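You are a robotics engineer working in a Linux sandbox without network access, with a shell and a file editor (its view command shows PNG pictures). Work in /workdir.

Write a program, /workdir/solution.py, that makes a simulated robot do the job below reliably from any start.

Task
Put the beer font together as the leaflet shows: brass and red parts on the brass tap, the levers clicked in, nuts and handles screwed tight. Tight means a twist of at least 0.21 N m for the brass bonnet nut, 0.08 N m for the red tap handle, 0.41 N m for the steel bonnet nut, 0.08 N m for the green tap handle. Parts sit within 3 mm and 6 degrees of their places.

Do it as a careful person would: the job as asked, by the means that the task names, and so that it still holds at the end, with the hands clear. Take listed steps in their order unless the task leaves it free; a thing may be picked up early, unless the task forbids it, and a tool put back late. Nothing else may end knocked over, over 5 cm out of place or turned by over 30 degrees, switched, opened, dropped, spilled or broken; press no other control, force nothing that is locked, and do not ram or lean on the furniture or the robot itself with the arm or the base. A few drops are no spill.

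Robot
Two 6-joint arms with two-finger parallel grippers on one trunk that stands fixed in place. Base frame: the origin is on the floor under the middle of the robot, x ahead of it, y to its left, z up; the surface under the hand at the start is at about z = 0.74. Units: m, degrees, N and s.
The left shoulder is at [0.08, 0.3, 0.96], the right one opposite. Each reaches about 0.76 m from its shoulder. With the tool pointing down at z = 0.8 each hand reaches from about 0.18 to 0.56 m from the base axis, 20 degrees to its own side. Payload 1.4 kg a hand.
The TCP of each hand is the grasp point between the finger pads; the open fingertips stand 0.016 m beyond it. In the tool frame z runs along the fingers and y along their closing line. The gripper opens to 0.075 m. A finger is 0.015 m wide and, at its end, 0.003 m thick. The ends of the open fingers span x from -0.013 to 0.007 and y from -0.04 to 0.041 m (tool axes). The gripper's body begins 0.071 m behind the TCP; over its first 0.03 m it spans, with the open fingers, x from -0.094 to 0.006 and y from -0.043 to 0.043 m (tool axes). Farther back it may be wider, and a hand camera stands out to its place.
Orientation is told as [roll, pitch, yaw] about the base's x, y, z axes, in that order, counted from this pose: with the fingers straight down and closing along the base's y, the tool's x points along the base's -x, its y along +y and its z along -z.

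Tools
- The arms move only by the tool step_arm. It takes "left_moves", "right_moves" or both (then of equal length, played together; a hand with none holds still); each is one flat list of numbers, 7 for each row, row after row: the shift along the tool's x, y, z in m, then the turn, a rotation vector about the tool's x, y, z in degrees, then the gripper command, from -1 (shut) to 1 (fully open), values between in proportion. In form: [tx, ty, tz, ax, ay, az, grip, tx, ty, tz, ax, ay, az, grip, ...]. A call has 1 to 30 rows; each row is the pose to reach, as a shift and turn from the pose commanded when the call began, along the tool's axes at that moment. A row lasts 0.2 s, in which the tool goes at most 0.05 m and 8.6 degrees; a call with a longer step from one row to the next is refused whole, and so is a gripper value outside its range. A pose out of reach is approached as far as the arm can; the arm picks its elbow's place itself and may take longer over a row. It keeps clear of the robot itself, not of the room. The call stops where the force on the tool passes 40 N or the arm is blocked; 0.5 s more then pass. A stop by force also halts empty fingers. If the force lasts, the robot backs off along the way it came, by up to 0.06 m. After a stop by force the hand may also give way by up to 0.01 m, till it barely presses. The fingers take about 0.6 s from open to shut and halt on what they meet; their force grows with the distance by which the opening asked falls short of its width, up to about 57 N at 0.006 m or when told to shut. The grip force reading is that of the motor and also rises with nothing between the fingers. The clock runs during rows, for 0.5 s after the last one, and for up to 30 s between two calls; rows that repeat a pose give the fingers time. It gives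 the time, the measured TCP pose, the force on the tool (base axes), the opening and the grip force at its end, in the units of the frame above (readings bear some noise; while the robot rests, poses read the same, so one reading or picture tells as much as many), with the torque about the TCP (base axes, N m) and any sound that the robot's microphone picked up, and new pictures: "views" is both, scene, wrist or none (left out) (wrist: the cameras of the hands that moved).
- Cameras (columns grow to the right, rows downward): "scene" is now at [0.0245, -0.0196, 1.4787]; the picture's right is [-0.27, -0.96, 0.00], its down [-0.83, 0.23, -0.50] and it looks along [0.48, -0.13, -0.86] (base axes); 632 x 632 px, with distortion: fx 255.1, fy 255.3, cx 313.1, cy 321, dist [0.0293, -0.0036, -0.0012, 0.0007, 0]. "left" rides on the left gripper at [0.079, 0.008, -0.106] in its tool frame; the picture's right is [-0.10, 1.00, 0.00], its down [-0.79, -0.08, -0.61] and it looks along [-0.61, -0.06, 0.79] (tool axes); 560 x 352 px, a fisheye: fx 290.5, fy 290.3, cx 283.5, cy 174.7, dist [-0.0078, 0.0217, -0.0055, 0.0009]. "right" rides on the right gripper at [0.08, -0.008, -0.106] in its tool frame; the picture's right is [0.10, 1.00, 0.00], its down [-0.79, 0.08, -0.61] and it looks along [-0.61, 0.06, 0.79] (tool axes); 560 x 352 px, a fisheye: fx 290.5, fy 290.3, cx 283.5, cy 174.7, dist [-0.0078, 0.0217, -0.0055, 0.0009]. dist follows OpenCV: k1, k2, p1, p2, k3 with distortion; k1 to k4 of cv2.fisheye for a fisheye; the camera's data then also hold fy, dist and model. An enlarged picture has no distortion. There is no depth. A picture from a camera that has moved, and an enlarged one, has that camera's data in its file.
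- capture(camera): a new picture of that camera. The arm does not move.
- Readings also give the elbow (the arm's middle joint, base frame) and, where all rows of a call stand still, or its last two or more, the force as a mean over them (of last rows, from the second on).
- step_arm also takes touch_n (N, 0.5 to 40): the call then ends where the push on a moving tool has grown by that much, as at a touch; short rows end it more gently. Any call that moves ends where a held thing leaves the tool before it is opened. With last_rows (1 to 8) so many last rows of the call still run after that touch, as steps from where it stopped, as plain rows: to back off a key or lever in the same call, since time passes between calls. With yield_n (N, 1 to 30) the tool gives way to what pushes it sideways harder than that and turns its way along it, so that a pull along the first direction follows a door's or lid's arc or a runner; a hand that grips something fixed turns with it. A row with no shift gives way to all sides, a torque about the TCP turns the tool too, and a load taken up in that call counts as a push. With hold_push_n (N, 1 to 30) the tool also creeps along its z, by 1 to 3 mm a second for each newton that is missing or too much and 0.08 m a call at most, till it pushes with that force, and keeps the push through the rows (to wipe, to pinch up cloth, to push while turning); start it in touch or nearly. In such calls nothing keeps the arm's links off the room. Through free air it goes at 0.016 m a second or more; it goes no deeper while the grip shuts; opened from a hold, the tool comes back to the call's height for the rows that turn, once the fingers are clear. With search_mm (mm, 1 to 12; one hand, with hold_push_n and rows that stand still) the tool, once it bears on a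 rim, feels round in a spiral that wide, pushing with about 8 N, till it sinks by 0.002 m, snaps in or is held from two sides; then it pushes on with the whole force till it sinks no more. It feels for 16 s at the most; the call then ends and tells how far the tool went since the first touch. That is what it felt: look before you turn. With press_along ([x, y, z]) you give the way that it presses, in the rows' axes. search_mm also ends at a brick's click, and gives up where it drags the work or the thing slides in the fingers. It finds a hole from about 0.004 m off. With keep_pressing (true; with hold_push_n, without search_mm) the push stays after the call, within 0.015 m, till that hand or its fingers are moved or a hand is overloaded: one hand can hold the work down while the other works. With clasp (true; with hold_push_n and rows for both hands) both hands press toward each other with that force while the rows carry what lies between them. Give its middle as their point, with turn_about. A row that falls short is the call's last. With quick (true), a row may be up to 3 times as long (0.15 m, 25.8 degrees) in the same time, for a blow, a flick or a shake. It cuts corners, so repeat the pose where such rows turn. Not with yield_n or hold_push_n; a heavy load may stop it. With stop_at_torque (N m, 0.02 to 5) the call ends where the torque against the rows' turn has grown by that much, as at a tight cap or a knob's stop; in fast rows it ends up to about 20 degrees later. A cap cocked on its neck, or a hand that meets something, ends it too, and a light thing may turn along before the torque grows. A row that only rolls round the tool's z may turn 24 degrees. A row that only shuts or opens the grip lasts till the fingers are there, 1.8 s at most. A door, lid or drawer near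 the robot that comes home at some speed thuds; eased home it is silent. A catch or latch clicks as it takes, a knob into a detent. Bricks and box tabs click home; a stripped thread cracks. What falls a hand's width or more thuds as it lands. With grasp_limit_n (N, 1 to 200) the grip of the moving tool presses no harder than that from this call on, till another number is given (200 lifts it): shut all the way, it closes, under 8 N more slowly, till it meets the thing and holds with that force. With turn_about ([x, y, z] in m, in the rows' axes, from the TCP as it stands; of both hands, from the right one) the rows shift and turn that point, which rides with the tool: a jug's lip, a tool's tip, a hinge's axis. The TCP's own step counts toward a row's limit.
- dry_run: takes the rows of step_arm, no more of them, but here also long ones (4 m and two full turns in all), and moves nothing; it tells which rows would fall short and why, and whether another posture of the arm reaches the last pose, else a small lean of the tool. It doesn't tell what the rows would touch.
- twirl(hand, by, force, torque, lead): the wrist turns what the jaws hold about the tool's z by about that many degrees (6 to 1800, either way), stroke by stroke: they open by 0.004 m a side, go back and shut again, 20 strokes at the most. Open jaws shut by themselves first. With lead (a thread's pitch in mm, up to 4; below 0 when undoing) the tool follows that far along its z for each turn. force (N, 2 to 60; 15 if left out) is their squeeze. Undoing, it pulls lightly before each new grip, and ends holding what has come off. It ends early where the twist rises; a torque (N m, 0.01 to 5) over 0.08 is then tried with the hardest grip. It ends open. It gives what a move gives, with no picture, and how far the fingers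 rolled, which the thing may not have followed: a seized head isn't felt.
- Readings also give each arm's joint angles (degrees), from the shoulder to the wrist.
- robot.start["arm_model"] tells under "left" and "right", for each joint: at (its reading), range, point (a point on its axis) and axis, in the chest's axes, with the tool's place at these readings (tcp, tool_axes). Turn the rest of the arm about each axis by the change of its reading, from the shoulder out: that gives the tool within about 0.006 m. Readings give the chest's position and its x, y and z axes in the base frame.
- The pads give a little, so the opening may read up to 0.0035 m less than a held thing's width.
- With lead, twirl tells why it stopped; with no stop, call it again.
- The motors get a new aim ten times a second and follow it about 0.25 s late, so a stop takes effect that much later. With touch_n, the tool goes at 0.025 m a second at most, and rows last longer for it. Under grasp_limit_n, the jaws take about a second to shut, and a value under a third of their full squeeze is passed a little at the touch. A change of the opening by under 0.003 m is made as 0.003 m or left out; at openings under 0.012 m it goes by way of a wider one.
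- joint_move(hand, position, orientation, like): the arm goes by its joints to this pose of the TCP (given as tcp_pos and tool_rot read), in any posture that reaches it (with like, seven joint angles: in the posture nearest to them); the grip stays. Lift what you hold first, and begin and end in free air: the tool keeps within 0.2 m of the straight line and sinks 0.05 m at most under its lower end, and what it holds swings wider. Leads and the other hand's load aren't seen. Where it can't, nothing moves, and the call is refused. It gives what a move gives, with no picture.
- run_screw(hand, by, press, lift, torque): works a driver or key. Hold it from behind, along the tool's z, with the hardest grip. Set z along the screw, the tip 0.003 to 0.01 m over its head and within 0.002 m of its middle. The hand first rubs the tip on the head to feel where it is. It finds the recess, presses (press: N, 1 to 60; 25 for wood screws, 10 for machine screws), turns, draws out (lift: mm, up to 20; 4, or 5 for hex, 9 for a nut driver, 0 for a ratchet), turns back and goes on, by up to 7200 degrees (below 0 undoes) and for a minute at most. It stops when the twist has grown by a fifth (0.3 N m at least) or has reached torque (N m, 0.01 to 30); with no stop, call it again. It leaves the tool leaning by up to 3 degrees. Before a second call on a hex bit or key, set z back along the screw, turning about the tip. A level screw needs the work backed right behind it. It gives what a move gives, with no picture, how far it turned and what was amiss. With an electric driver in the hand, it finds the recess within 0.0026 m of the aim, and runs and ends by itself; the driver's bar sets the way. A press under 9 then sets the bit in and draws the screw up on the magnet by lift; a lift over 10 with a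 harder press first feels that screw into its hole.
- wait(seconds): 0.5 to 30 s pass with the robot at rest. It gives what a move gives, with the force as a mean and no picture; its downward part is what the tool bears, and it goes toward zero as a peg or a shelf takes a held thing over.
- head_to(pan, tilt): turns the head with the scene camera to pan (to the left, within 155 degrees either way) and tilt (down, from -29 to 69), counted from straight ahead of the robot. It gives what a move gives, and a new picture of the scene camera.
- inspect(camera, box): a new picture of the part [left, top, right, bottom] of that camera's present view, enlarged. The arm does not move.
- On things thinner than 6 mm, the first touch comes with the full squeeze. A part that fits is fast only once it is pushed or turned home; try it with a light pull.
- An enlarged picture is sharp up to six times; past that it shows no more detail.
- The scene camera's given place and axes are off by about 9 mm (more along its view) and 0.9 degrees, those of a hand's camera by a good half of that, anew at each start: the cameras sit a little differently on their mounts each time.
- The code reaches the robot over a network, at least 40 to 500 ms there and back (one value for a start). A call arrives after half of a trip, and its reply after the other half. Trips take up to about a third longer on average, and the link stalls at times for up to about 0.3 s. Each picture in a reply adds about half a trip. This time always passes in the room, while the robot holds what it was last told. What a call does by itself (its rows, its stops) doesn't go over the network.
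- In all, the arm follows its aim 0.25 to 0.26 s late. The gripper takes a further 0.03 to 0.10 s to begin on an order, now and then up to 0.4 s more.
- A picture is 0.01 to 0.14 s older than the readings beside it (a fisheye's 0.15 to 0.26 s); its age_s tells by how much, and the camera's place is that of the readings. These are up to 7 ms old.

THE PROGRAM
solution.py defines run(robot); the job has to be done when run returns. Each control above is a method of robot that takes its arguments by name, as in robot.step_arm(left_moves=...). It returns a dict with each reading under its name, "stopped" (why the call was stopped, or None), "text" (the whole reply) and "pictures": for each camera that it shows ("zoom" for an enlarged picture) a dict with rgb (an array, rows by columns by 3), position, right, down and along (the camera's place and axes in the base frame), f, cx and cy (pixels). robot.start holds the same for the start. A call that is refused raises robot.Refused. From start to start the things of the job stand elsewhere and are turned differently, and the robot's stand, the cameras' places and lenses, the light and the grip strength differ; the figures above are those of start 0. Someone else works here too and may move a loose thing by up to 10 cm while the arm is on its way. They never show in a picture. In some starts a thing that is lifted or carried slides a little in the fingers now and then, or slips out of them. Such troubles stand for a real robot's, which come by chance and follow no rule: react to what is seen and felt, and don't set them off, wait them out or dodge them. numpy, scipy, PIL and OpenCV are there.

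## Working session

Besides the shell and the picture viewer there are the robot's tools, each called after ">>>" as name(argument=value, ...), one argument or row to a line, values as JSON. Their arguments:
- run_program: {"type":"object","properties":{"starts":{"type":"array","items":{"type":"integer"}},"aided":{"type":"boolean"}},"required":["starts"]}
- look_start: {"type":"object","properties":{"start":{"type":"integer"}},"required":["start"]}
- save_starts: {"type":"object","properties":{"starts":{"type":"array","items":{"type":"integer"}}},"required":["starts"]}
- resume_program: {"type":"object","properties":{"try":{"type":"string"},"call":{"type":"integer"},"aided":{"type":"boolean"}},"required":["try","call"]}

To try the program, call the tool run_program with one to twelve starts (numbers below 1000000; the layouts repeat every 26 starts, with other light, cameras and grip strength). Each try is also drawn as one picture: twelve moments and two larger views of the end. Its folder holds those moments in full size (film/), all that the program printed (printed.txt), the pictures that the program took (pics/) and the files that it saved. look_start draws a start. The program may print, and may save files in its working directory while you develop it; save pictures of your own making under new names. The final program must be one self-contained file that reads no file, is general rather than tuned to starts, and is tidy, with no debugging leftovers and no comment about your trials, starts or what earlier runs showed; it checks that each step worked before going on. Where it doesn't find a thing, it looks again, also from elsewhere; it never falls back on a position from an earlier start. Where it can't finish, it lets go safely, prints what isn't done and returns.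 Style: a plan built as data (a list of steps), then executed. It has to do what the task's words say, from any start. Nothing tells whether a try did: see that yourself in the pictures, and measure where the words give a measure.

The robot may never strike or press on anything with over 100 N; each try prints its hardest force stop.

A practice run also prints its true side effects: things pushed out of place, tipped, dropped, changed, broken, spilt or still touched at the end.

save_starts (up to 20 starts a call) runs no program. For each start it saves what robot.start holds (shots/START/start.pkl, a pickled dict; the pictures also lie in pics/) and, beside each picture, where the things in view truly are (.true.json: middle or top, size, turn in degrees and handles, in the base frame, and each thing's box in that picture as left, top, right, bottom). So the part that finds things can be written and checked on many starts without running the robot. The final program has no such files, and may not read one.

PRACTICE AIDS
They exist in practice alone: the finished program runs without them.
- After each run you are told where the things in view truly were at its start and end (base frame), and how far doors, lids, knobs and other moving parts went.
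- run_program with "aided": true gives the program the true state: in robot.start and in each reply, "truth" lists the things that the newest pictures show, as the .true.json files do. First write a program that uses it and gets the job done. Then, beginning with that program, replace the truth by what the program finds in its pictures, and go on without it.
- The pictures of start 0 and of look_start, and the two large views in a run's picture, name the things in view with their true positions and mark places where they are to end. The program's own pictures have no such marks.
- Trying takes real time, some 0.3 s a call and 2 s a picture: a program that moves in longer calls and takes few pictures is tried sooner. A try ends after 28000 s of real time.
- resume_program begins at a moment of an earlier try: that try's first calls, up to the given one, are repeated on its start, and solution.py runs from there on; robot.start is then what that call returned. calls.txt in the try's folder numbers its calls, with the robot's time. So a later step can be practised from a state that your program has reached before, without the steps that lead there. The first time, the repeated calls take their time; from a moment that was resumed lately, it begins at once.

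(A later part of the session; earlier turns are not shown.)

```bash
cd /workdir; ls; ls runs; wc -l src/*.py solution.py; cat runs/045_start17/printed.txt
```

```text
all.py
cal0.pkl
cal0.py
cal008.pkl
cal1.py
cal1_1.pkl
cal1_2.pkl
cal1_3.pkl
cal1_4.pkl
cal1_5.pkl
cal1_6.pkl
cal2.py
cals
dev.py
dev_old.py
devlib.py
e1.py
e10.py
e11.py
e12.py
e13.py
e14.py
e15.py
e2.py
e3.py
e4.py
e5.py
e6.py
e7.py
e8.py
e9.py
ed.py
final_v1.py
geo.py
go.sh
kin.py
lint.py
mk.sh
nt.sh
o1.txt
o2.txt
o_badge90.txt
o_collar180.txt
o_collar90.txt
o_nut180.txt
off.py
off2.py
ortho.py
over.py
p1.py
p10.py
p2.py
p3.py
p4.py
p5.py
p6.py
p7.py
p8.py
p9.py
pics
runs
sh.py
sheet.py
shots
solution.py
src
src_bak4
src_bak5
src_bak6
src_bak7
src_bak8
src_bak9
start0
t1.py
t10.py
t11.py
t12.py
t13.py
t14.py
t15.py
t16.py
t17.py
t18.py
t19.py
t2.py
t20.py
t21.py
t22.py
t23.py
t24.py
t3.py
t30.py
t31.py
t32.py
t33.py
t34.py
t35.py
t36.py
t37.py
t38.py
t39.py
t4.py
t40.py
t41.py
t42.py
t43.py
t44.py
t45.py
t46.py
t47.py
t48.py
t49.py
t5.py
t50.py
t51.py
t52.py
t53.py
t54.py
t55.py
t56.py
t57.py
t58.py
t59.py
t6.py
t60.py
t61.py
t62.py
t63.py
t64.py
t65.py
t66.py
t67.py
t7.py
t70.py
t71.py
t72.py
t73.py
t74.py
t75.py
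t76.pkl
t76.py
t77.py
t78.py
t8.py
t9.py
truecam.py
tune.py
turns.py
wrap.py
yw.py
002_start1
003_start0
005_start0
006_start0
008_start0
009_start0
036_start0
037_start1
037_start2
037_start3
037_start4
037_start5
037_start6
037_start7
037_start9
038_start10
038_start11
038_start12
038_start4
038_start7
038_start8
039_start4
040_start4
041_start4
042_start4
043_start0
043_start13
043_start14
043_start15
043_start33
043_start35
044_start13
044_start53
044_start54
044_start55
044_start57
044_start58
045_start16
045_start17
045_start18
045_start19
045_start20
045_start21
   256 src/a_core.py
   144 src/b_calib.py
   347 src/c_motion.py
   271 src/d_vision.py
    53 src/e_models.py
   303 src/f_scene.py
   317 src/g_plan.py
   627 src/h_job.py
  2390 solution.py
  4708 total
The brass nut stood a twist of 0.43 N m.
The red handle stood a twist of 0.29 N m.
The steel nut stood a twist of 0.73 N m.
fit the steel collar: it is not where it was seen
fit the steel collar: no hand can take it
fit the steel collar: it is not where it was seen
fit the steel collar: no hand can take it
fit the steel collar: it is not where it was seen
fit the steel collar: it is not where it was seen
fit the steel collar: no hand can take it
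fit the steel collar: it is not where it was seen
fit the steel collar: no hand can take it
fit the steel collar: it is not where it was seen
Not done: fit the steel collar; fit the green handle; screw the green handle; finish
```

```bash
cd /workdir; cat src/f_scene.py
```

```text
# ---------------------------------------------------------------------------------------------- the scene

SKINS = {kind: skin(shape) for kind, shape in SHAPES.items()}
MIDDLES = {kind: UP * points[:, 2].max() / 2 for kind, points in SKINS.items()}


# How far from upright each kind of part may rest, in degrees; the usual way comes first.
TILTS = {'badge': (90,), 'lever': (94, 72, 116), 'ring': (0,), 'nut': (0, 90, 180), 'collar': (0, 90, 180), 'handle': (87, 72, 104)}


def stances(kind, tilts):
    """The poses in which a part rests on the bench or leans on something at these tilts, centred over the origin."""
    axes = np.array([about(2, yaw * DEG) @ about(1, tilt * DEG) for tilt in tilts for yaw in range(0, 360, 12 if tilt % 180 else 360)])
    frames = pose(-axes @ MIDDLES[kind], axes)
    return shifted(frames, UP * (TABLE - apply(frames, SKINS[kind])[..., 2:].min(1)))


def standing(yaws, lean=0):
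    return pose(UP * TABLE, about(2, np.radians(yaws)) @ about(1, lean))


@dataclass(eq=False)
class Part:
    """One of the twelve parts. Its frame is None while its place isn't known or it is in a hand."""
    kind: str
    tap: str
    frame: np.ndarray = None
    fitted: bool = False
    touched: bool = False
    upset: bool = False  # it may have fallen over
    misses: tuple = ()   # the places at which a hand could not take it
    way: object = None   # by which it was taken to the tap, till it has been seen in its place there

    @property
    def colour(self):
        if self.kind in ('badge', 'handle'):
            return {'brass': 'red', 'steel': 'green'}[self.tap]
        return 'white' if self.kind == 'ring' else self.tap

    @property
    def shape(self):
        return SHAPES[self.kind]

    @property
    def middle(self):
        return apply(self.frame, MIDDLES[self.kind])

    @property
    def screwed(self):
        return self.kind in ('nut', 'handle')

    @property
    def squat(self):
        """Whether it can stand on its foot, on its head and on its side."""
        return self.kind in ('nut', 'collar')

    @property
    def tilts(self):
        return TILTS[self.kind][:1] if self.squat and not self.upset else TILTS[self.kind]

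    def refute(self):
        """Note that it could not be taken where it seemed to be."""
        self.misses, self.upset = (*self.misses, self.middle), True

    def choose(self, found, least):
        """Take the best of some scored poses, if it is good enough. Each miss counts against its place."""
        def merit(frame, score):
            return score * 0.6 ** sum(np.linalg.norm(apply(frame, MIDDLES[self.kind]) - place) < 15 * MM for place in self.misses)

        best = max(found, key=lambda item: merit(*item), default=None)
        if best is not None and merit(*best) > least:
            self.frame = best[0]
        return self.frame is not None

    def __str__(self):
        return f"{self.tap} tap's ring" if self.kind == 'ring' else f'{self.colour} {self.kind}'


def rested(kind, frame, eye, supports):
    """A pose that looks the same from the eye but rests on the bench or on the supports, or None."""
    marks = np.array([0 * UP, 2 * MIDDLES[kind]])
    places = apply(frame, marks)
    rays = unit(eye - places)
    lifts = np.arange(-36, 45, 0.5) * MM
    if abs(frame[2, 2]) > 0.9 or marks[1, 2] < 30 * MM:
        frames, cost, overlap = shifted(frame, lifts[:, None] * rays[0]), 0, 0.3 * MM
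    else:
        low, high = (places[k] + lift.reshape(-1, 1) * rays[k] for k, lift in enumerate(np.meshgrid(lifts[::4], lifts[::4])))
        axis = unit(high - low)
        axes = rotation(np.cross(frame[:3, 2], axis)) @ frame[:3, :3]
        frames = pose((low + high) / 2 - axis * MIDDLES[kind][2], axes)
        cost, overlap = 0.3 * abs(np.linalg.norm(high - low, axis=-1) - marks[1, 2]), 1.2 * MM
    table = block(pose(UP * TABLE), (0, -900, -50), (900, 900, 0))
    free = least_distance(frames, SKINS[kind], supports + [table]) > -overlap
    if not free.any():
        return None
    return frames[np.argmin(np.where(free, apply(frames, MIDDLES[kind])[:, 2] + cost, np.inf))]


def look_alikes(part, frame):
    """The poses that a part may really be in when, from afar, it seems to be in this one."""
    middle = apply(frame, MIDDLES[part.kind])
    slid = [shifted(frame, way * 14 * MM * frame[:3, 2]) for way in (1, -1)]
    if part.kind == 'lever':
        return slid + [turned(frame, middle, rotation(np.pi * axis)) for axis in (UP, frame[:3, 0])]
    if part.kind == 'handle':
        return slid
    if part.squat and part.upset:
        return list(shifted(stances(part.kind, part.tilts), [*middle[:2], apply(frame, SKINS[part.kind])[:, 2].min() - TABLE]))
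    return []


def distinct(found, apart):
    """Scored poses, the best first, without those that lie close to a better one."""
    kept = []
    for item in sorted(found, key=lambda item: -item[1]):
        if all(np.linalg.norm((item[0] - other[0])[:3, 3]) > apart for other in kept):
            kept.append(item)
    return kept


def solids_of(things):
    return [piece.solid(frame) for shape, frame in things for piece in shape]


class Scene:
    """Where the font, the leaflet, the holders and the parts are."""

    def __init__(self):
        self.parts = {(kind, tap): Part(kind, tap) for kind in SHAPES for tap in NECKS}
        self.font = self.leaflet = self.bench = None
        self.holders = []

    def mount(self, part):
        """The top of the neck or of the socket that takes a part."""
        neck = self.font @ NECKS[part.tap]
        return neck @ SOCKET_FROM_NECK if part.kind == 'badge' else neck

    def stack(self, part):
        """The shape of that socket, or of that tap with the other parts that are on it by now."""
        if part.kind == 'badge':
            return SOCKET
        others = [other for other in self.parts.values() if other.fitted and other.tap == part.tap and other.kind not in ('badge', part.kind)]
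        shapes = [raised(other.shape, (other.frame - self.mount(part))[2, 3] / MM) for other in others]
        return TAP[:4] + SEAM + NECK + [piece for shape in shapes for piece in shape]

    def area(self):
        """The stretch of bench round the font on which the parts lie."""
        return block(self.font, (FRONT - 13, -563, -100), (WALL, 563, 100))

    def fixtures(self):
        """The shapes and poses of all that stands tall."""
        found = [(TOWER, self.font), (LEAFLET, self.leaflet)]
        for neck in NECKS.values():
            found += [(TAP + NECK, self.font @ neck), (SOCKET, self.font @ neck @ SOCKET_FROM_NECK)]
        return found

    def supports(self):
        """The shapes and poses of the low things that a part may lie on."""
        return [(PLATE, self.font)] + [(HOLDERS[kind], frame) for kind, frame in self.holders]

    def placed(self, without=()):
        """The shapes and poses of the parts."""
        return [(part.shape, part.frame) for part in self.parts.values() if part.frame is not None and part not in without]

    def things(self, without=()):
        return self.fixtures() + self.supports() + self.placed(without)

    def solids(self, without=()):
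        """All that an arm has to keep clear of, with the robot's trunk and what lies beyond the mapped bench."""
        level = pose([*self.font[:2, 3], TABLE], self.font[:3, :3])
        tops = [((FRONT, -900, -80), (400, 900, 0)), ((-900, 360, -80), (400, 900, 0)), ((-900, -900, -80), (400, -480, 0))]
        tops = [block(level, *corners, kind=Top) for corners in tops]
        tops += [Top(solid.frame, solid.half) for solid in solids_of(self.supports()[:1])]
        return solids_of(self.fixtures() + self.supports()[1:] + self.placed(without)) + tops + [
            block(pose(), (-200, -440, 700), (160, 440, 875)), block(self.font, (WALL, -900, 0), (400, 900, 900)),
            block(self.font, (-400, 600, 0), (200, 900, 100)), block(self.font, (-400, -900, 0), (200, -590, 170))]

    def solids_round(self, part):
        """The same without the neck or socket that takes a part, and without what is on it."""
        mount = self.mount(part)[:3, 3]
        return [solid for solid in self.solids([part]) if np.linalg.norm((solid.frame[:3, 3] - mount)[:2]) > 4 * MM or solid.frame[2, 3] < mount[2] - 20 * MM]

    def things_round(self, part):
        """The shapes and poses of all that may hide that neck or socket."""
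        mount = self.mount(part)[:3, 3]
        tall = self.fixtures() + [(other.shape, other.frame) for other in self.parts.values() if other.fitted]
        return [(shape, frame) for shape, frame in tall if np.linalg.norm((frame[:3, 3] - mount)[:2]) > 4 * MM]

    def wood(self, side):
        """For each place on the bench map, the share of bare wood in a square round it."""
        return cv2.blur(looks_like_wood(self.bench.rgb) * self.bench.seen, (int(side / self.bench.step),) * 2, borderType=cv2.BORDER_CONSTANT)

    def free_spots(self, kind, tilts, count, seed):
        """Some poses in which a part could be laid down on bare wood, at any of these tilts."""
        random, size = np.random.default_rng(seed), 2 * MIDDLES[kind][2]
        places = self.bench.points[self.wood(size + 30 * MM) > 0.9]
        places = places[self.area().distance(places) < -(75 if 90 in tilts else 45) * MM]
        if not len(places):
            return []
        frames = np.stack([random.choice(stances(kind, [tilt]), 600) for tilt in tilts], 1).reshape(-1, 4, 4)[:600]
        frames = shifted(frames, random.choice(places, 600) * [1, 1, 0])
        room = least_distance(shifted(frames, UP * 5 * MM), SKINS[kind][::4], self.solids())
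        return frames[room > 15 * MM][:count]

    def map_bench(self, head, step=0.8 * MM):
        tiles = [head.look(apply(self.font, [x, y, 0]), 0.16) for x in (-0.11, 0.1) for y in np.linspace(-0.48, 0.48, 5)]
        self.bench = BenchMap(tiles, apply(self.font, [-0.025, 0, 0]), (0.235, 0.58), step, self.area())

    def find_font(self, head):
        """Find the font by its base plate and then by its necks, and the leaflet behind it."""
        whole = head.look()
        bench = BenchMap([whole], (0.55, 0), (0.3, 0.45), 2 * MM)
        fits = []
        for guess in search(bench, PLATE, standing([-6, -3, 0, 3, 6]), 'black', 4 * MM, 2)[0]:
            close = head.look(apply(guess, [0.01, 0, 0]), 0.19)
            fits.append(fit([close], PLATE, guess, freedom((4, 4, 0), (0, 0, 2)), blurs=(4 * MM, 2 * MM, 1 * MM), spacing=4 * MM, cover=[(TOWER, guess)]))
        plate, score = max(fits, key=lambda item: item[1], default=(None, 0))
        if score < 0.3:
            raise Trouble('the font is not in sight')
        necks = [Lathe(NECK[0].corners / MM, neck, NECK[0].smooth) for neck in NECKS.values()]
        self.font, _ = fit([head.look(apply(plate, [0.04, 0, 0.236]), 0.13)], necks, plate, freedom((5, 5, 2), (0, 0, 0.3)), blurs=(3 * MM, 1.2 * MM, 0.5 * MM))
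        places = np.array(list(itertools.product(np.arange(0.03, 0.16, 0.008), np.arange(-0.5, 0.5, 0.008), [0])))
        guesses = shifted(standing([-6, -3, 0, 3, 6], LEAFLET_LEAN)[:, None], plate[:3, 3] * [1, 1, 0] + places).reshape(-1, 4, 4)
        scores = Match(whole, LEAFLET, guesses[len(guesses) // 2], 20 * MM).score(guesses, 6 * MM)
        self.leaflet, _ = fit([whole], LEAFLET, guesses[scores.argmax()], freedom((5, 5, 0), (0, 2, 2)), blurs=(5 * MM, 2 * MM), spacing=12 * MM)

    def trust(self, bench, colour, known=()):
        """Weights that take from a bench map what the things found so far account for."""
        out, stands_out = np.ones(bench.rgb.shape, np.float32), colour not in ('steel', 'white')
        for shape, frame in self.supports():
            for piece in shape:
                hull = outline(bench, apply(frame, skin([piece])))
                cv2.fillConvexPoly(out, hull, (*[0.6 if piece is PLATE[1] else 1] * 2, stands_out))
            for pixel in bench.project(apply(frame, visible_edges(shape, frame, bench.position, 2 * MM)[0])):
                cv2.circle(out, np.round(pixel).astype(int), 3, (0.25, 0.25, stands_out), -1)
        for shape, frame in self.fixtures() + list(known):
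            for piece in shape:
                hull = outline(bench, apply(frame, skin([piece])))
                cv2.polylines(cv2.fillConvexPoly(out, hull, 0), [hull], True, 0, 4)
        return out * bench.seen[..., None]

    def find_holders(self):
        self.holders = []
        for kind, shape in HOLDERS.items():
            trust = self.trust(self.bench, 'white', self.supports())
            guesses, _ = search(self.bench, shape, standing(range(-60, 61, 6)), 'white', 3 * MM, 4, trust)
            fits = [fit([self.bench], shape, guess, freedom((2, 2, 0), (0, 0, 3)), blurs=(2 * MM, 0.8 * MM), spacing=3 * MM) for guess in guesses]
            self.holders += [(kind, frame) for frame, score in distinct(fits, 0.05)[:2] if score > 0.3]

    def on_holders(self, part):
        """Scored poses of a ring or a badge where it came: on a holder."""
        found = []
        for frame in (frame @ ON_HOLDER[kind] for kind, frame in self.holders if kind == part.kind):
            if part.kind == 'badge':
                frame, score = fit([self.bench], part.shape, frame, freedom((1, 1, 0), (0, 1, 2)), blurs=(1.5 * MM, 0.6 * MM))
                shares = {colour: painted(self.bench, apply(frame, skin(part.shape[:1])), colour) for colour in ('red', 'green')}
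                if shares[part.colour] == max(0.08, *shares.values()):
                    found.append((frame, 0.6 + score))
            elif (frame[1, 3] > self.font[1, 3]) == (part.tap == 'brass'):
                found.append((frame, 1.0))
        return found

    def lying_loose(self, part, bench):
        """Scored poses at which a bench map shows something like the part."""
        shape, middle = part.shape, MIDDLES[part.kind]
        trust = self.trust(bench, part.colour, self.placed([part]) + [(holder[1:], frame) for holder, frame in self.supports()[1:]])
        blur = np.clip(middle[2] / 12, 1 * MM, 2.4 * MM)
        found = []
        for guess, rough in zip(*search(bench, shape, stances(part.kind, part.tilts), part.colour, blur, 5, trust)):
            lying = abs(guess[2, 2]) < 0.5
            level = along(guess[:3, 3], guess[:3, 2] * [1, 1, 0])[:3, :3] if lying else np.eye(3)
            ways = freedom((0, 2, 3), (4, 0 if part.squat else 6, 0), level) if lying else freedom((2, 2, 0))
            frame, score = fit([bench], shape, guess, ways, middle, (blur, 0.6 * MM))
            frame = rested(part.kind, frame, bench.position, solids_of(self.supports()))
            if frame is not None:
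                inside, around = (painted(bench, apply(frame, skin(shape[:1])), part.colour, band) for band in (0, 10))
                if inside > (0.1 if part.kind == 'badge' else 0.22):
                    found.append((frame, (0.6 * rough + 0.4 * score) * (1 - 0.4 * around)))
        return found

    def settle(self, part, frame, eye):
        """Take a part to rest where it looks like this pose from an eye."""
        part.frame = rested(part.kind, frame, eye, solids_of(self.supports()))
        if part.frame is None:
            raise Trouble('it does not seem to rest on anything')

    def survey(self, head):
        """Find the holders and all parts that aren't on the font yet."""
        loose = [self.parts[kind, tap] for kind in ('badge', 'ring', 'handle', 'nut', 'collar', 'lever') for tap in NECKS]
        loose = sorted((part for part in loose if not part.fitted), key=lambda part: part.upset)
        last_seen = [[] if part.frame is None else [(part.frame, 0.33)] for part in loose]
        for part in loose:
            part.frame = None
        self.map_bench(head)
        self.find_holders()
        for part, before in zip(loose, last_seen):
            held = [(frame, score * (0.42 if part.touched else 1)) for frame, score in self.on_holders(part)]
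            if not part.choose(held, 0.7):
                part.choose(self.lying_loose(part, self.bench) + before + held, 0.3)
        self.bench.fields.clear()
```

```bash
cd /workdir; cat src/h_job.py
```

```text
# ---------------------------------------------------------------------------------------------- the job

PARKED = {'left': pose([0.25, 0.55, 1.0], tool_axes(50 * DEG, 0)), 'right': pose([0.25, -0.55, 1.0], tool_axes(-50 * DEG, 0))}
FINE = (1.2 * MM, 0.5 * MM, 0.2 * MM)
ATTEMPTS = 10


def across(view, point):
    """Axes at a point whose z is a camera's line of sight."""
    return along(point, point - view.position)[:3, :3]


@dataclass
class Hold:
    """A part in a hand. Error is where the hand is seen to be at the tap, less where it is reckoned to be."""
    part: Part
    way: Way
    held: np.ndarray
    error: np.ndarray
    lead: np.ndarray = 0.0
    troubles: int = 0

    @property
    def frame(self):
        return shifted(self.way.hand.tool @ self.held, self.error)

    @property
    def load(self):
        points = apply(self.held, SKINS[self.part.kind][::3])
        return np.c_[points, np.zeros(len(points))]

    def tool_for(self, frame, rise=0.0):
        return shifted(frame @ inverse(self.held), UP * rise - self.error)


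class Job:
    """The steps of the plan, and what they share."""

    def __init__(self, robot):
        self.link = Link(robot)
        self.calibration = Calibration({side: Arm(robot.start, side) for side in PARKED})
        self.hands = [Hand(self.link, side, self.calibration) for side in PARKED]
        self.scene, self.head, self.hold, self.calibrated, self.attempt = Scene(), None, None, False, 0

    # ------------------------------------------------------------------ moving about

    def other(self, hand):
        return self.hands[hand is self.hands[0]]

    def busy(self, hand):
        return self.hold is not None and self.hold.way.hand is hand

    def make_room(self, hand, tools):
        """Park the other arm if it is near any of these poses."""
        other = self.other(hand)
        with_it, without = (hand.clearance(tools, hand.gap, solids) for solids in (other.solids(), []))
        if (with_it < np.minimum(without, 25 * MM)).any() and not self.busy(other):
            self.park(other)

    def travel(self, hand, goal, solids=None, margin=15 * MM):
        """Take a hand, with what it holds, along a free way to a pose."""
        other = self.other(hand)
        solids = self.scene.solids() if solids is None else solids
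        load = self.hold.load if self.busy(hand) else None
        way = hand.route(goal, hand.gap, solids + other.solids(), load, margin)
        if way is None and not self.busy(other) and not self.parked(other):
            way = other.route(PARKED[other.side], other.gap, self.scene.solids() + hand.solids())
            if way is not None:
                unhindered(other.follow(way))
                way = hand.route(goal, hand.gap, solids + other.solids(), load, margin)
        if way is None:
            way = hand.route(goal, hand.gap, solids + other.solids(), load, margin / 2)
        if way is None:
            raise Trouble('there is no free way')
        unhindered(hand.follow(way))

    def parked(self, hand):
        return np.linalg.norm((hand.tool - PARKED[hand.side])[:3, 3]) < 40 * MM

    def park(self, *hands):
        for hand in hands:
            if not self.parked(hand):
                self.travel(hand, PARKED[hand.side])

    # ------------------------------------------------------------------ getting to know the bench

    def prepare(self):
        """Find the font, calibrate both arms against the grain of the bench, and find the parts."""
        scene = self.scene
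        if self.head is None:
            for hand in self.hands:
                hand.move(shifted(hand.tool, UP * 0.08), 0.04)
                hand.move(PARKED[hand.side], 0.04)
            self.head = Head(self.link, self.calibration)
        scene.find_font(self.head)
        scene.map_bench(self.head, 1 * MM)
        solids = scene.solids() + [block(scene.font, (-250, -600, 0), (200, 600, 105))]
        for hand in self.hands:
            self.sight_bench_from(hand, calibration_poses(hand, scene, solids + self.other(hand).solids(), 16), solids)
        if self.calibration.fit(self.head.lens.told) > 0.8:
            self.calibration.sights.clear()
            raise Trouble('the pictures of the hands and of the head disagree')
        self.calibrated = True
        scene.find_font(self.head)
        scene.survey(self.head)

    def sight_bench_from(self, hand, tools, solids, wanted=9):
        """Collect sights of the bench from the first of some poses, the nearest each time, and from more if need be.

        The fingertips are in all of these pictures, and show how the camera sits on the hand.
        """
        waiting, spare, views = list(tools[:wanted]), list(tools[wanted:]), []
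        while waiting:
            tool = waiting.pop(int(np.argmin(abs(hand.joints(np.array(waiting)) - hand.q).sum(1))))
            self.travel(hand, tool, solids, 25 * MM)
            self.link.pause()
            view = hand.look()
            sight = sight_bench(self.scene.bench, view)
            if sight:
                self.calibration.sights.append((hand.side, hand.q, view, *sight))
                view.frame, view.screens = hand.mount, []
                views.append(view)
            elif spare:
                waiting.append(spare.pop(0))
        self.travel(hand, PARKED[hand.side], solids, 25 * MM)
        if len(views) < 6:
            raise Trouble(f'the {hand.side} camera sees too little of the bench')
        tips, _ = fit(views, fingertips(hand.gap), np.eye(4), freedom((4, 4, 5), axes=hand.mount[:3, :3]), blurs=(2.5 * MM, 1 * MM, 0.3 * MM), pull=0.001)
        self.calibration.tips[hand.side] = hand.mount, (inverse(hand.mount) @ tips)[:3, 3]

    # ------------------------------------------------------------------ on the bench

    def overlook(self, spot, distance, slope, without=()):
        """Bring a hand's camera to bear on a spot of the bench. Returns that hand, or None."""
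        self.park(*self.hands)
        for hand in self.hands[::1 if spot[1] > 0 else -1]:
            tool, merit = overlook_pose(hand, spot, self.scene.solids(without) + self.other(hand).solids(), distance, slope)
            if merit > 0.25:
                hand.open(FULL_GAP)
                self.travel(hand, tool)
                self.link.pause()
                return hand
        return None

    def look_again(self, part):
        """Search the bench with the hands' cameras for a part that the head doesn't find."""
        scene, part.upset = self.scene, True
        for side in (0.16, -0.16, 0.4, -0.4):
            spot = apply(scene.font, [-0.02, side, 0])
            hand = self.overlook(spot, 0.36, 75 * DEG)
            if hand is None:
                continue
            views = [hand.look(spot + [x, y, 0], 0.13) for x in (-0.1, 0.1) for y in (-0.1, 0.1)]
            if part.choose(scene.lying_loose(part, BenchMap(views, spot, (0.21, 0.21), 0.8 * MM, scene.area())), 0.25):
                return
        part.misses = ()
        raise Trouble('it is not found')

    def spot_on_bench(self, hand, part, frame):
        """The pose of a part that lies under a hand, near a guess."""
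        self.link.pause()
        middle = MIDDLES[part.kind]
        view = hand.look(apply(frame, middle), 0.025 + middle[2])
        ray = unit(apply(frame, middle) - view.position)
        side = unit(np.cross(UP, ray))
        up = np.cross(ray, side)
        deep = np.array([1, 1, 0.2]) * up
        ways = [np.r_[MM * way, 0, 0, 0] for way in (3.5 * side, 3 * deep / (deep @ up), (5 if part.kind == 'badge' else 1.5) * ray)]
        fits = []
        for guess in [frame] + look_alikes(part, frame):
            turns = [3 * DEG * UP, (2 - 2 * part.squat) * DEG * guess[:3, 1]] if abs(guess[2, 2]) < 0.7 else []
            rows = ways + [np.r_[0, 0, 0, turn] for turn in turns if turn.any()]
            fits.append(fit([view], part.shape, guess, rows, middle, (1.4 * MM, 0.6 * MM, 0.25 * MM), cover=self.scene.things([part]), pull=0.008))
        found, score = max(fits, key=lambda item: item[1] + 0.03 * (item is fits[0]))
        if score < 0.26:
            part.refute()
            raise Trouble('it is not where it was seen')
        return found

    def look_closely(self, part):
        """See from near by which way up a part lies."""
        hand = self.overlook(part.middle, 0.2, 45 * DEG, [part])
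        if hand is not None:
            self.scene.settle(part, self.spot_on_bench(hand, part, part.frame), hand.camera(hand.tool)[:3, 3])

    def fetch(self, part):
        """Pick a part up, unless it turns out to lie otherwise than its grip was chosen for."""
        if part.frame is None:
            self.look_again(part)
        if part.upset and part.squat:
            self.look_closely(part)
        way = Planner(self.hands, self.scene, part, self.attempt).way()
        if not way.merit:
            part.refute()
            raise Trouble('no hand can take it')
        hand, grip = way.hand, way.grip
        rise = HOVER * upward(way.source @ grip.tool)
        hand.open(grip.opening)
        self.make_room(hand, shifted(way.source @ grip.tool, [0 * rise, rise]))
        self.travel(hand, shifted(way.source @ grip.tool, rise))
        for _ in range(3):
            hand.come_down(shifted(way.source @ grip.tool, rise))
            frame = self.spot_on_bench(hand, part, way.source)
            if np.linalg.norm(rotation_vector(frame[:3, :3] @ way.source[:3, :3].T)) > 25 * DEG:
                self.scene.settle(part, frame, hand.camera(hand.tool)[:3, 3])
                return
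            change, way.source = np.linalg.norm(apply(frame - way.source, grip.tool[:3, 3])), frame
            if change < 4 * MM:
                break
        goal = way.source @ grip.tool
        hand.come_down(shifted(goal, 0.6 * rise), hand.lead)
        hand.move(goal, 8 * MM)
        if np.linalg.norm((hand.tool - goal)[:3, 3]) > 2 * MM and hand.reading('contact_force')[2] < 8:
            hand.move(goal)
        self.grasp(part, way, way.source)
        hand.move(shifted(hand.tool, UP * 40 * MM), 8 * MM)
        self.check_hold()

    def grasp(self, part, way, frame):
        """Close the fingers on a part that is in a pose."""
        hand, grip, part.touched = way.hand, way.grip, True
        hand.squeeze(FITTINGS[part.kind].squeeze)
        if abs(hand.gap - grip.width) > 5 * MM:
            part.refute()
            raise Trouble('the fingers did not close on it')
        held = shifted(inverse(grip.tool), (inverse(hand.tool) @ frame @ grip.tool)[:3, 3] * [1, 0, 1])
        part.frame, self.hold = None, Hold(part, way, held, np.zeros(3))

    def check_hold(self):
        hold = self.hold
        if abs(hold.way.hand.gap - hold.way.grip.width) > 5 * MM:
            self.hold, hold.part.upset = None, True
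            raise Trouble('it slipped from the fingers')

    def lay_down(self, frame):
        """Set the held part down on the bench in a pose, and let it come to rest between the fingers."""
        hold = self.hold
        hand, part = hold.way.hand, hold.part
        hold.error = np.zeros(3)
        goal = hold.tool_for(frame, 0.5 * MM)
        above = shifted(goal, UP * HOVER)
        self.make_room(hand, np.array([goal, above]))
        self.travel(hand, above)
        hand.come_down(above)
        self.check_hold()
        hand.move(goal, 6 * MM)
        part.frame, part.way, self.hold = frame, None, None
        hand.open(hold.way.grip.width + 4 * MM)
        self.link.pause()
        hand.open(hold.way.grip.opening)
        hand.move(shifted(hand.tool, HOVER * upward(hand.tool)), 10 * MM)

    # ------------------------------------------------------------------ at the tap

    def post_spotter(self, hand, part, frame):
        """Bring the idle hand's camera to bear on a part at the tap. Returns that hand, or the head if it can't."""
        spotter = self.other(hand)
        tool = spotter_pose(spotter, hand, self.scene, part, frame, self.attempt)
        if tool is None:
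            return self.head
        if not np.allclose(tool, spotter.tool):
            self.travel(spotter, tool, margin=20 * MM)
        return spotter

    def register(self, view, part, frame):
        """Shift a picture's camera till the tap appears where it is reckoned to be. The part covers some of it."""
        mount, shape = self.scene.mount(part), self.scene.stack(part)
        cover = [(part.shape, frame)] + self.scene.things_round(part)
        axes, grid = across(view, mount[:3, 3]), np.array(list(itertools.product(np.arange(-9, 9.1, 0.6), repeat=2)))
        guesses = shifted(mount, grid * MM @ axes.T[:2])
        match = Match(view, shape, mount, 1.5 * MM, cover)
        scores = match.score(guesses, 0.6 * MM) - 0.0005 * (grid ** 2).sum(1)
        found, score = fit([view], shape, guesses[scores.argmax()], freedom((0.4, 0.4, 2), (0, 0, 0.5), axes), blurs=FINE[1:], cover=cover)
        if score < 0.2 or match.weights.sum() < 25:
            raise Trouble('the tap is not clearly in sight')
        shift = axes[:, :2] @ axes.T[:2] @ (mount - found)[:3, 3]
        view.shift(shift)
        return shift

    def focus(self, part, frame):
        """The middle and the half size of what a picture of a part at the tap has to show."""
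        low = self.scene.mount(part)[:3, 3] - UP * 30 * MM
        high = frame[:3, 3] + UP * max(min(2 * MIDDLES[part.kind][2], 60 * MM), low[2] + 68 * MM - frame[2, 3])
        return (low + high) / 2, 0.5 * (high - low)[2] + 12 * MM

    def observe(self, spotter, size=1.5):
        """See where the held part is against its place on the tap; size is how far off the hand may be, in millimetres.

        The hand's own camera tells two directions, and the spotter's the one along the first one's line of sight.
        Between the flat pads the part can only slide or swing, which is believed if it fits clearly better.
        """
        hold, scene = self.hold, self.scene
        hand, part = hold.way.hand, hold.part
        self.link.pause()
        self.check_hold()
        own, side = (eye.look(*self.focus(part, hold.frame)) for eye in (hand, spotter))
        own.shift(hold.error)
        hold.error = hold.error + self.register(own, part, hold.frame)
        side.screens = screens = hand.screens(shifted(hand.tool, hold.error))
        self.register(side, part, hold.frame)
        side.screens = screens
        pinch, fits = UP * apply(hold.way.grip.tool, [0, 0, 9 * MM])[2], []
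        deeper = freedom((0, 0, size), axes=across(own, scene.mount(part)[:3, 3]))
        for slide, swing, blurs in ((0.4, (0.6, 0.8, 0.6), FINE), (2.5, (1.5, 6, 1.5), (2 * MM, *FINE))):
            ways = [np.r_[freedom((slide, 0, slide), swing, hand.tool[:3, :3]), share * deeper] for share in (0, 1)]
            fits.append(fit([own, side], part.shape, hold.frame, ways, pinch, blurs, cover=[(scene.stack(part), scene.mount(part))] + scene.things_round(part)))
        (in_hand, frame), score = max(fits, key=lambda item: item[1] + 0.04 * (item is fits[0]))
< truncated lines 310-313 >
...d(hand.tool, hold.error)) @ frame
        return inverse(hold.way.target) @ frame

    def line_up(self, spotter):
        """Bring the held part upright and in line, just over where it enters."""
        hold = self.hold
        hand, fitting, leads = hold.way.hand, FITTINGS[hold.part.kind], []
        for _ in range(4):
            hand.come_down(hold.tool_for(hold.way.target, fitting.entry + 4 * MM), np.mean(leads or [hold.lead], 0))
            leads.append(hand.lead)
            seen = self.observe(spotter)
            if np.linalg.norm(apply(seen, UP * fitting.hole)[:2]) < 0.8 * MM and seen[2, 2] > np.cos(2.5 * DEG):
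                break

    def lower(self, height, step):
        """Take the held part straight down to a height over the tap."""
        hold = self.hold
        hold.way.hand.move(shifted(hold.way.hand.tool, UP * (height - (hold.frame - hold.way.target)[2, 3])), step)

    def thread_on(self, spotter):
        """Lower the held part till it has entered, lining it up anew whenever it is held up."""
        hold = self.hold
        hand, fitting = hold.way.hand, FITTINGS[hold.part.kind]
        for attempt in range(5):
            self.line_up(spotter)
            self.lower(fitting.entry - 5 * MM, 2 * MM)
            seen = self.observe(spotter)
            if seen[2, 3] > fitting.entry - 2.5 * MM and np.linalg.norm(apply(seen, UP * fitting.hole)[:2]) < 2.5 * MM:
                hand.press(wiggle(2, 2 + attempt / 2))
                seen = self.observe(spotter)
            if seen[2, 3] < fitting.entry - 2.5 * MM:
                return
        raise Trouble('it does not go on')

    def slide_home(self, spotter):
        """Take a part that has entered down to where it is let go."""
        fitting = FITTINGS[self.hold.part.kind]
        for attempt in range(3):
            self.lower(fitting.release, 4 * MM)
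            if attempt:
                self.hold.way.hand.press(wiggle(2, 1 + attempt))
            if self.observe(spotter)[2, 3] < fitting.release + 2 * MM:
                self.let_go()
                return
        raise Trouble('it does not go all the way on')

    def click_in(self):
        """Push a lever that has entered home till it snaps. If nothing is heard, it has to stand a pull."""
        self.link.sounds.clear()
        self.lower(FITTINGS['lever'].seat, 4 * MM)
        for force in (6, 10, 14, 18, 22):
            if 'snap' not in ' '.join(self.link.sounds):
                self.hold.way.hand.press(wiggle(force, 1.5))
        if 'snap' in ' '.join(self.link.sounds):
            self.let_go()
        else:
            self.lift_off()
        if self.hold is not None:
            raise Trouble('it does not click in')

    def let_go(self):
        """Leave the held part on the tap."""
        hold, self.hold = self.hold, None
        hand, part = hold.way.hand, hold.part
        part.frame, part.fitted = shifted(hold.way.target, UP * resting_height(part)), True
        hand.open(hold.way.grip.width + 16 * MM)
        hand.move(hand.tool @ RETREAT, 10 * MM)

    def lift_off(self):
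        """Raise the held part clear of the tap if it is on it. If it doesn't come along, it is left there."""
        hold = self.hold
        hand, below = hold.way.hand, (hold.way.target - hold.frame)[:3, 3] + UP * FITTINGS[hold.part.kind].ready
        if hold.way.to_tap and np.linalg.norm(below[:2]) < 20 * MM and below[2] > 0:
            start, aim = hand.tool, hand.arm.solve(hand.aim)
            hand.follow(line(start, shifted(start, UP * below[2]), 4 * MM), hand.lead)
            if (hand.tool - start)[2, 3] < below[2] - 18 * MM:
                hand.send([aim])
                self.let_go()

    def put_on(self):
        """Carry the held part to its tap, put it on, let go and see that it is there."""
        hold = self.hold
        hand, part, target, fitting = hold.way.hand, hold.part, hold.way.target, FITTINGS[hold.part.kind]
        ready = hold.tool_for(target, fitting.ready)
        self.make_room(hand, np.array([ready, hold.tool_for(target, fitting.release) @ RETREAT]))
        part.way = hold.way
        self.travel(hand, shifted(ready, UP * 8 * MM))
        hand.come_down(ready)
        hold.lead = hand.lead
        self.check_hold()
        spotter = self.post_spotter(hand, part, hold.frame)
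        self.observe(spotter, 3)
        self.thread_on(spotter)
        if part.kind == 'lever':
            self.click_in()
        else:
            self.slide_home(spotter)
        self.confirm(part, [hand, spotter], resting_height(part))

    def height_on_tap(self, part, eyes, lowest, highest):
        """How high a part is seen on its tap, and how well it fits the pictures there."""
        mount, views, fits = self.scene.mount(part), [], []
        self.link.pause()
        for eye in eyes:
            views.append(eye.look(*self.focus(part, shifted(mount, UP * highest))))
            views[-1].screens += [screen for hand in self.hands if hand is not eye for screen in hand.screens(hand.tool)]
            self.register(views[-1], part, shifted(mount, UP * lowest))
        for height in np.arange(lowest, highest, 2 * MM):
            ways = freedom((0.4, 0.4, 0.5), (1.5, 1.5, 0))
            fits.append(fit(views, part.shape, shifted(mount, UP * height), ways, blurs=FINE[1:], cover=[(self.scene.stack(part), mount)] + self.scene.things_round(part)))
        found, score = max(fits, key=lambda item: item[1] + 0.04 * (item is fits[0]))
        return (found - mount)[2, 3], score

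    def confirm(self, part, eyes, height):
        seen, score = self.height_on_tap(part, eyes, height, height + 9 * MM)
        if score < 0.15 or seen > height + 2 * MM:
            raise Trouble('it is not seen in its place')
        part.way = None

    def look_on_tap(self, part):
        """After a mishap at the tap, see whether the part is on it. If it may not be home, take hold of it again."""
        way, fitting, rest = part.way, FITTINGS[part.kind], resting_height(part)
        hand, tool = way.hand, way.target @ way.grip.tool
        hand.open(way.grip.width + 16 * MM)
        self.travel(hand, shifted(tool, UP * fitting.entry) @ RETREAT)
        eyes = [hand, self.post_spotter(hand, part, shifted(way.target, UP * rest))]
        height, score = self.height_on_tap(part, eyes, rest, fitting.entry + 3 * MM)
        if score > 0.36 or part.fitted:
            part.frame = shifted(way.target, UP * height)
            part.fitted = height < rest + 2 * MM and (part.fitted or part.kind != 'lever')
            if not part.fitted:
                hand.move(shifted(tool, UP * height) @ RETREAT)
                hand.move(shifted(tool, UP * height), 10 * MM)
                self.grasp(part, way, part.frame)
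                self.lift_off()
        part.way = None

    def fit(self, kind, tap):
        """Put a part on its tap, if need be by way of a spot on the bench where it can be gripped anew."""
        part = self.scene.parts[kind, tap]
        if part.way is not None and self.hold is None:
            self.look_on_tap(part)
        for _ in range(12):
            if part.fitted:
                return
            if self.hold is None:
                self.fetch(part)
            elif self.hold.way.to_tap:
                self.put_on()
            else:
                self.lay_down(self.hold.way.target)
        raise Trouble('there is no good grip on it')

    # ------------------------------------------------------------------ screwing

    def embrace(self, part):
        """Bring open fingers round a part on its tap, and see from both ends of their stroke where its axis is.

        Returns the hand, its poses along the stroke, a point on the axis, and the lead that makes up for the arm's sag.
        """
        mount = self.scene.mount(part)[:3, 3]
        hand, held, headings = stroke_plan(self.hands, self.scene, part)
        arc = pose(part.frame[:3, 3], about(2, headings)) @ held
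        hand.open(THREADS[part.kind, part.tap].width + 22 * MM)
        self.make_room(hand, arc)
        self.travel(hand, arc[0] @ RETREAT)
        unhindered(hand.follow(shifted(line(hand.tool, arc[0], 10 * MM), UP * 2 * MM)))
        rows, shifts, leads = [], [], []
        for way in (arc, arc[::-1]):
            unhindered(hand.follow(shifted(way, UP * 2 * MM)))
            self.link.pause()
            view = hand.look(*self.focus(part, part.frame))
            rows.append(across(view, mount).T[:2])
            shifts.append(rows[-1] @ self.register(view, part, part.frame))
            leads.append(hand.lead)
        error = np.linalg.lstsq(np.concatenate(rows + [0.2 * np.eye(3)]), np.concatenate(shifts + [np.zeros(3)]), rcond=None)[0]
        return hand, shifted(arc, -error - UP * (part.frame[2, 3] - mount[2])), mount - error, np.mean(leads, 0)

    def screw(self, kind, tap):
        """Run a part down its thread stroke by stroke, backing it off if it jams on the way, and tighten it."""
        part, fitting, thread = self.scene.parts[kind, tap], FITTINGS[kind], THREADS[kind, tap]
        hand, arc, centre, lead = self.embrace(part)
        mount, depth = self.scene.mount(part), fitting.release - fitting.seat
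        angles = np.linalg.norm(rotation_vector(inverse(arc[0])[:3, :3] @ arc[:, :3, :3]), axis=1)
        sink = depth * angles / (2 * np.pi * thread.turns)
        height, twists, jams = (part.frame - mount)[2, 3], [], 0
        for count in range(int(2 * depth / sink[-1]) + 4):
            stroke = shifted(arc, UP * (height - sink[:, None] - (count < 2) * 1.5 * MM))
            stop = self.turn(hand, thread, stroke, lead)
            height = max(height - sink[np.linalg.norm(stroke - hand.tool, axis=(1, 2)).argmin()], fitting.seat)
            part.frame = shifted(mount, UP * height)
            jams = jams + 1 if stop and height > fitting.seat + 0.4 * depth else 0
            if jams == 2:
                self.turn(hand, thread, stroke[::-1], lead)
                height, jams = min(height + sink[-1], fitting.release), 0
            elif height == fitting.seat or stop and not jams:
                squeeze = thread.squeezes[min(len(twists) + 1, len(thread.squeezes) - 1)]
                twists.append(self.tighten(hand, thread, squeeze, shifted(arc[0], UP * height), centre, lead))
                if twists[-1] > thread.aim or len(twists) > 2 and min(twists[-2:]) > thread.needed + 0.1:
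                    break
        else:
            raise Trouble('it does not get tight')
        hand.move(hand.tool @ RETREAT, 10 * MM)
        self.confirm(part, [hand, self.post_spotter(hand, part, part.frame)], fitting.seat)
        print(f'The {part} stood a twist of {max(twists):.2f} N m.')

    def turn(self, hand, thread, stroke, lead):
        """One quick stroke with a light grip. Returns whether the twist cut it short."""
        unhindered(hand.follow(stroke[0], lead))
        hand.squeeze(thread.squeezes[0])
        if abs(hand.gap - thread.width) > 5 * MM:
            raise Trouble('the fingers did not close on it')
        stop = hand.follow(stroke[1:], lead, stop_at_torque=thread.stop)
        hand.open(thread.width + 12 * MM)
        return bool(stop)

    def tighten(self, hand, thread, squeeze, tool, centre, lead):
        """Turn on in small steps with a firm grip. Returns the greatest twist that was read over two steps running."""
        unhindered(hand.follow(tool, lead))
        hand.squeeze(squeeze)
        before = greatest = 0.0
        for angle in np.radians(range(3, 43, 3)):
            stop = hand.follow([turned(tool, centre, about(2, -angle))] * 2, lead)
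            twist = (hand.reading('wrist_torque') + np.cross(hand.tool[:3, 3] - centre, hand.reading('contact_force')))[2]
            before, greatest = twist, max(greatest, min((before + twist) / 2, before + 0.1))
            if stop or greatest > thread.aim:
                break
        hand.open(thread.width + 14 * MM)
        return greatest

    # ------------------------------------------------------------------ the whole

    def finish(self):
        self.park(*self.hands)

    def bear(self, action, *arguments):
        """Do something; returns the trouble that it ran into, or None."""
        try:
            action(*arguments)
        except Exception as trouble:
            return trouble
        return None

    def withdraw(self, hand):
        """Open a hand that carries nothing, and take it away."""
        if hand.grip == -1 and not self.busy(hand):
            hand.open(hand.gap + 16 * MM)
        if not self.parked(hand) and hand.clearance(hand.tool[None], hand.gap, self.scene.solids())[0] < 15 * MM:
            hand.move(hand.tool @ RETREAT, 10 * MM)

    def recover(self, giving_up):
        """Get ready for another attempt: keep a held part once; otherwise put it back, clear the view and look anew."""
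        if self.hold is not None:
            self.bear(self.lift_off)
        if self.hold is not None:
            self.hold.troubles += 1
            if self.hold.troubles == 1 and not giving_up:
                return
            self.bear(self.lay_down, self.hold.way.source)
        for action in (self.withdraw, self.park, self.park) if self.scene.font is not None else ():
            for hand in self.hands:
                self.bear(action, hand)
        if self.calibrated and not giving_up:
            self.bear(self.scene.survey, self.head)

    def execute(self, plan):
        for done, (action, *arguments) in enumerate(plan):
            for self.attempt in range(ATTEMPTS):
                trouble = self.bear(getattr(self, action), *arguments)
                if trouble is None:
                    break
                print(f'{describe(action, *arguments)}: {trouble}')
                self.recover(self.attempt == ATTEMPTS - 1)
            else:
                print('Not done: ' + '; '.join(describe(*step) for step in plan[done:]))
                return
        print('The beer font is put together.')


def resting_height(part):
    """Where a part comes to rest on its tap when it is let go."""
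    return FITTINGS[part.kind].release if part.screwed else FITTINGS[part.kind].seat


def wiggle(down, sideways):
    """Forces that push down while they circle twice."""
    angles = np.linspace(0, 4 * np.pi, 9)
    circles = np.c_[sideways * np.cos(angles), sideways * np.sin(angles), np.full(9, -down)]
    return [(0, 0, -down), *circles, (0, 0, -down)]


def describe(action, *part):
    return f'{action} the {Part(*part)}' if part else action


TAP_STEPS = [
    ('fit', 'lever'),
    ('fit', 'ring'),
    ('fit', 'nut'),
    ('screw', 'nut'),
    ('fit', 'collar'),
    ('fit', 'handle'),
    ('screw', 'handle'),
]
PLAN = [
    ('prepare',),
    ('fit', 'badge', 'brass'),
    ('fit', 'badge', 'steel'),
    *[(action, kind, tap) for tap in ('brass', 'steel') for action, kind in TAP_STEPS],
    ('finish',),
]


def run(robot):
    Job(robot).execute(PLAN)
```

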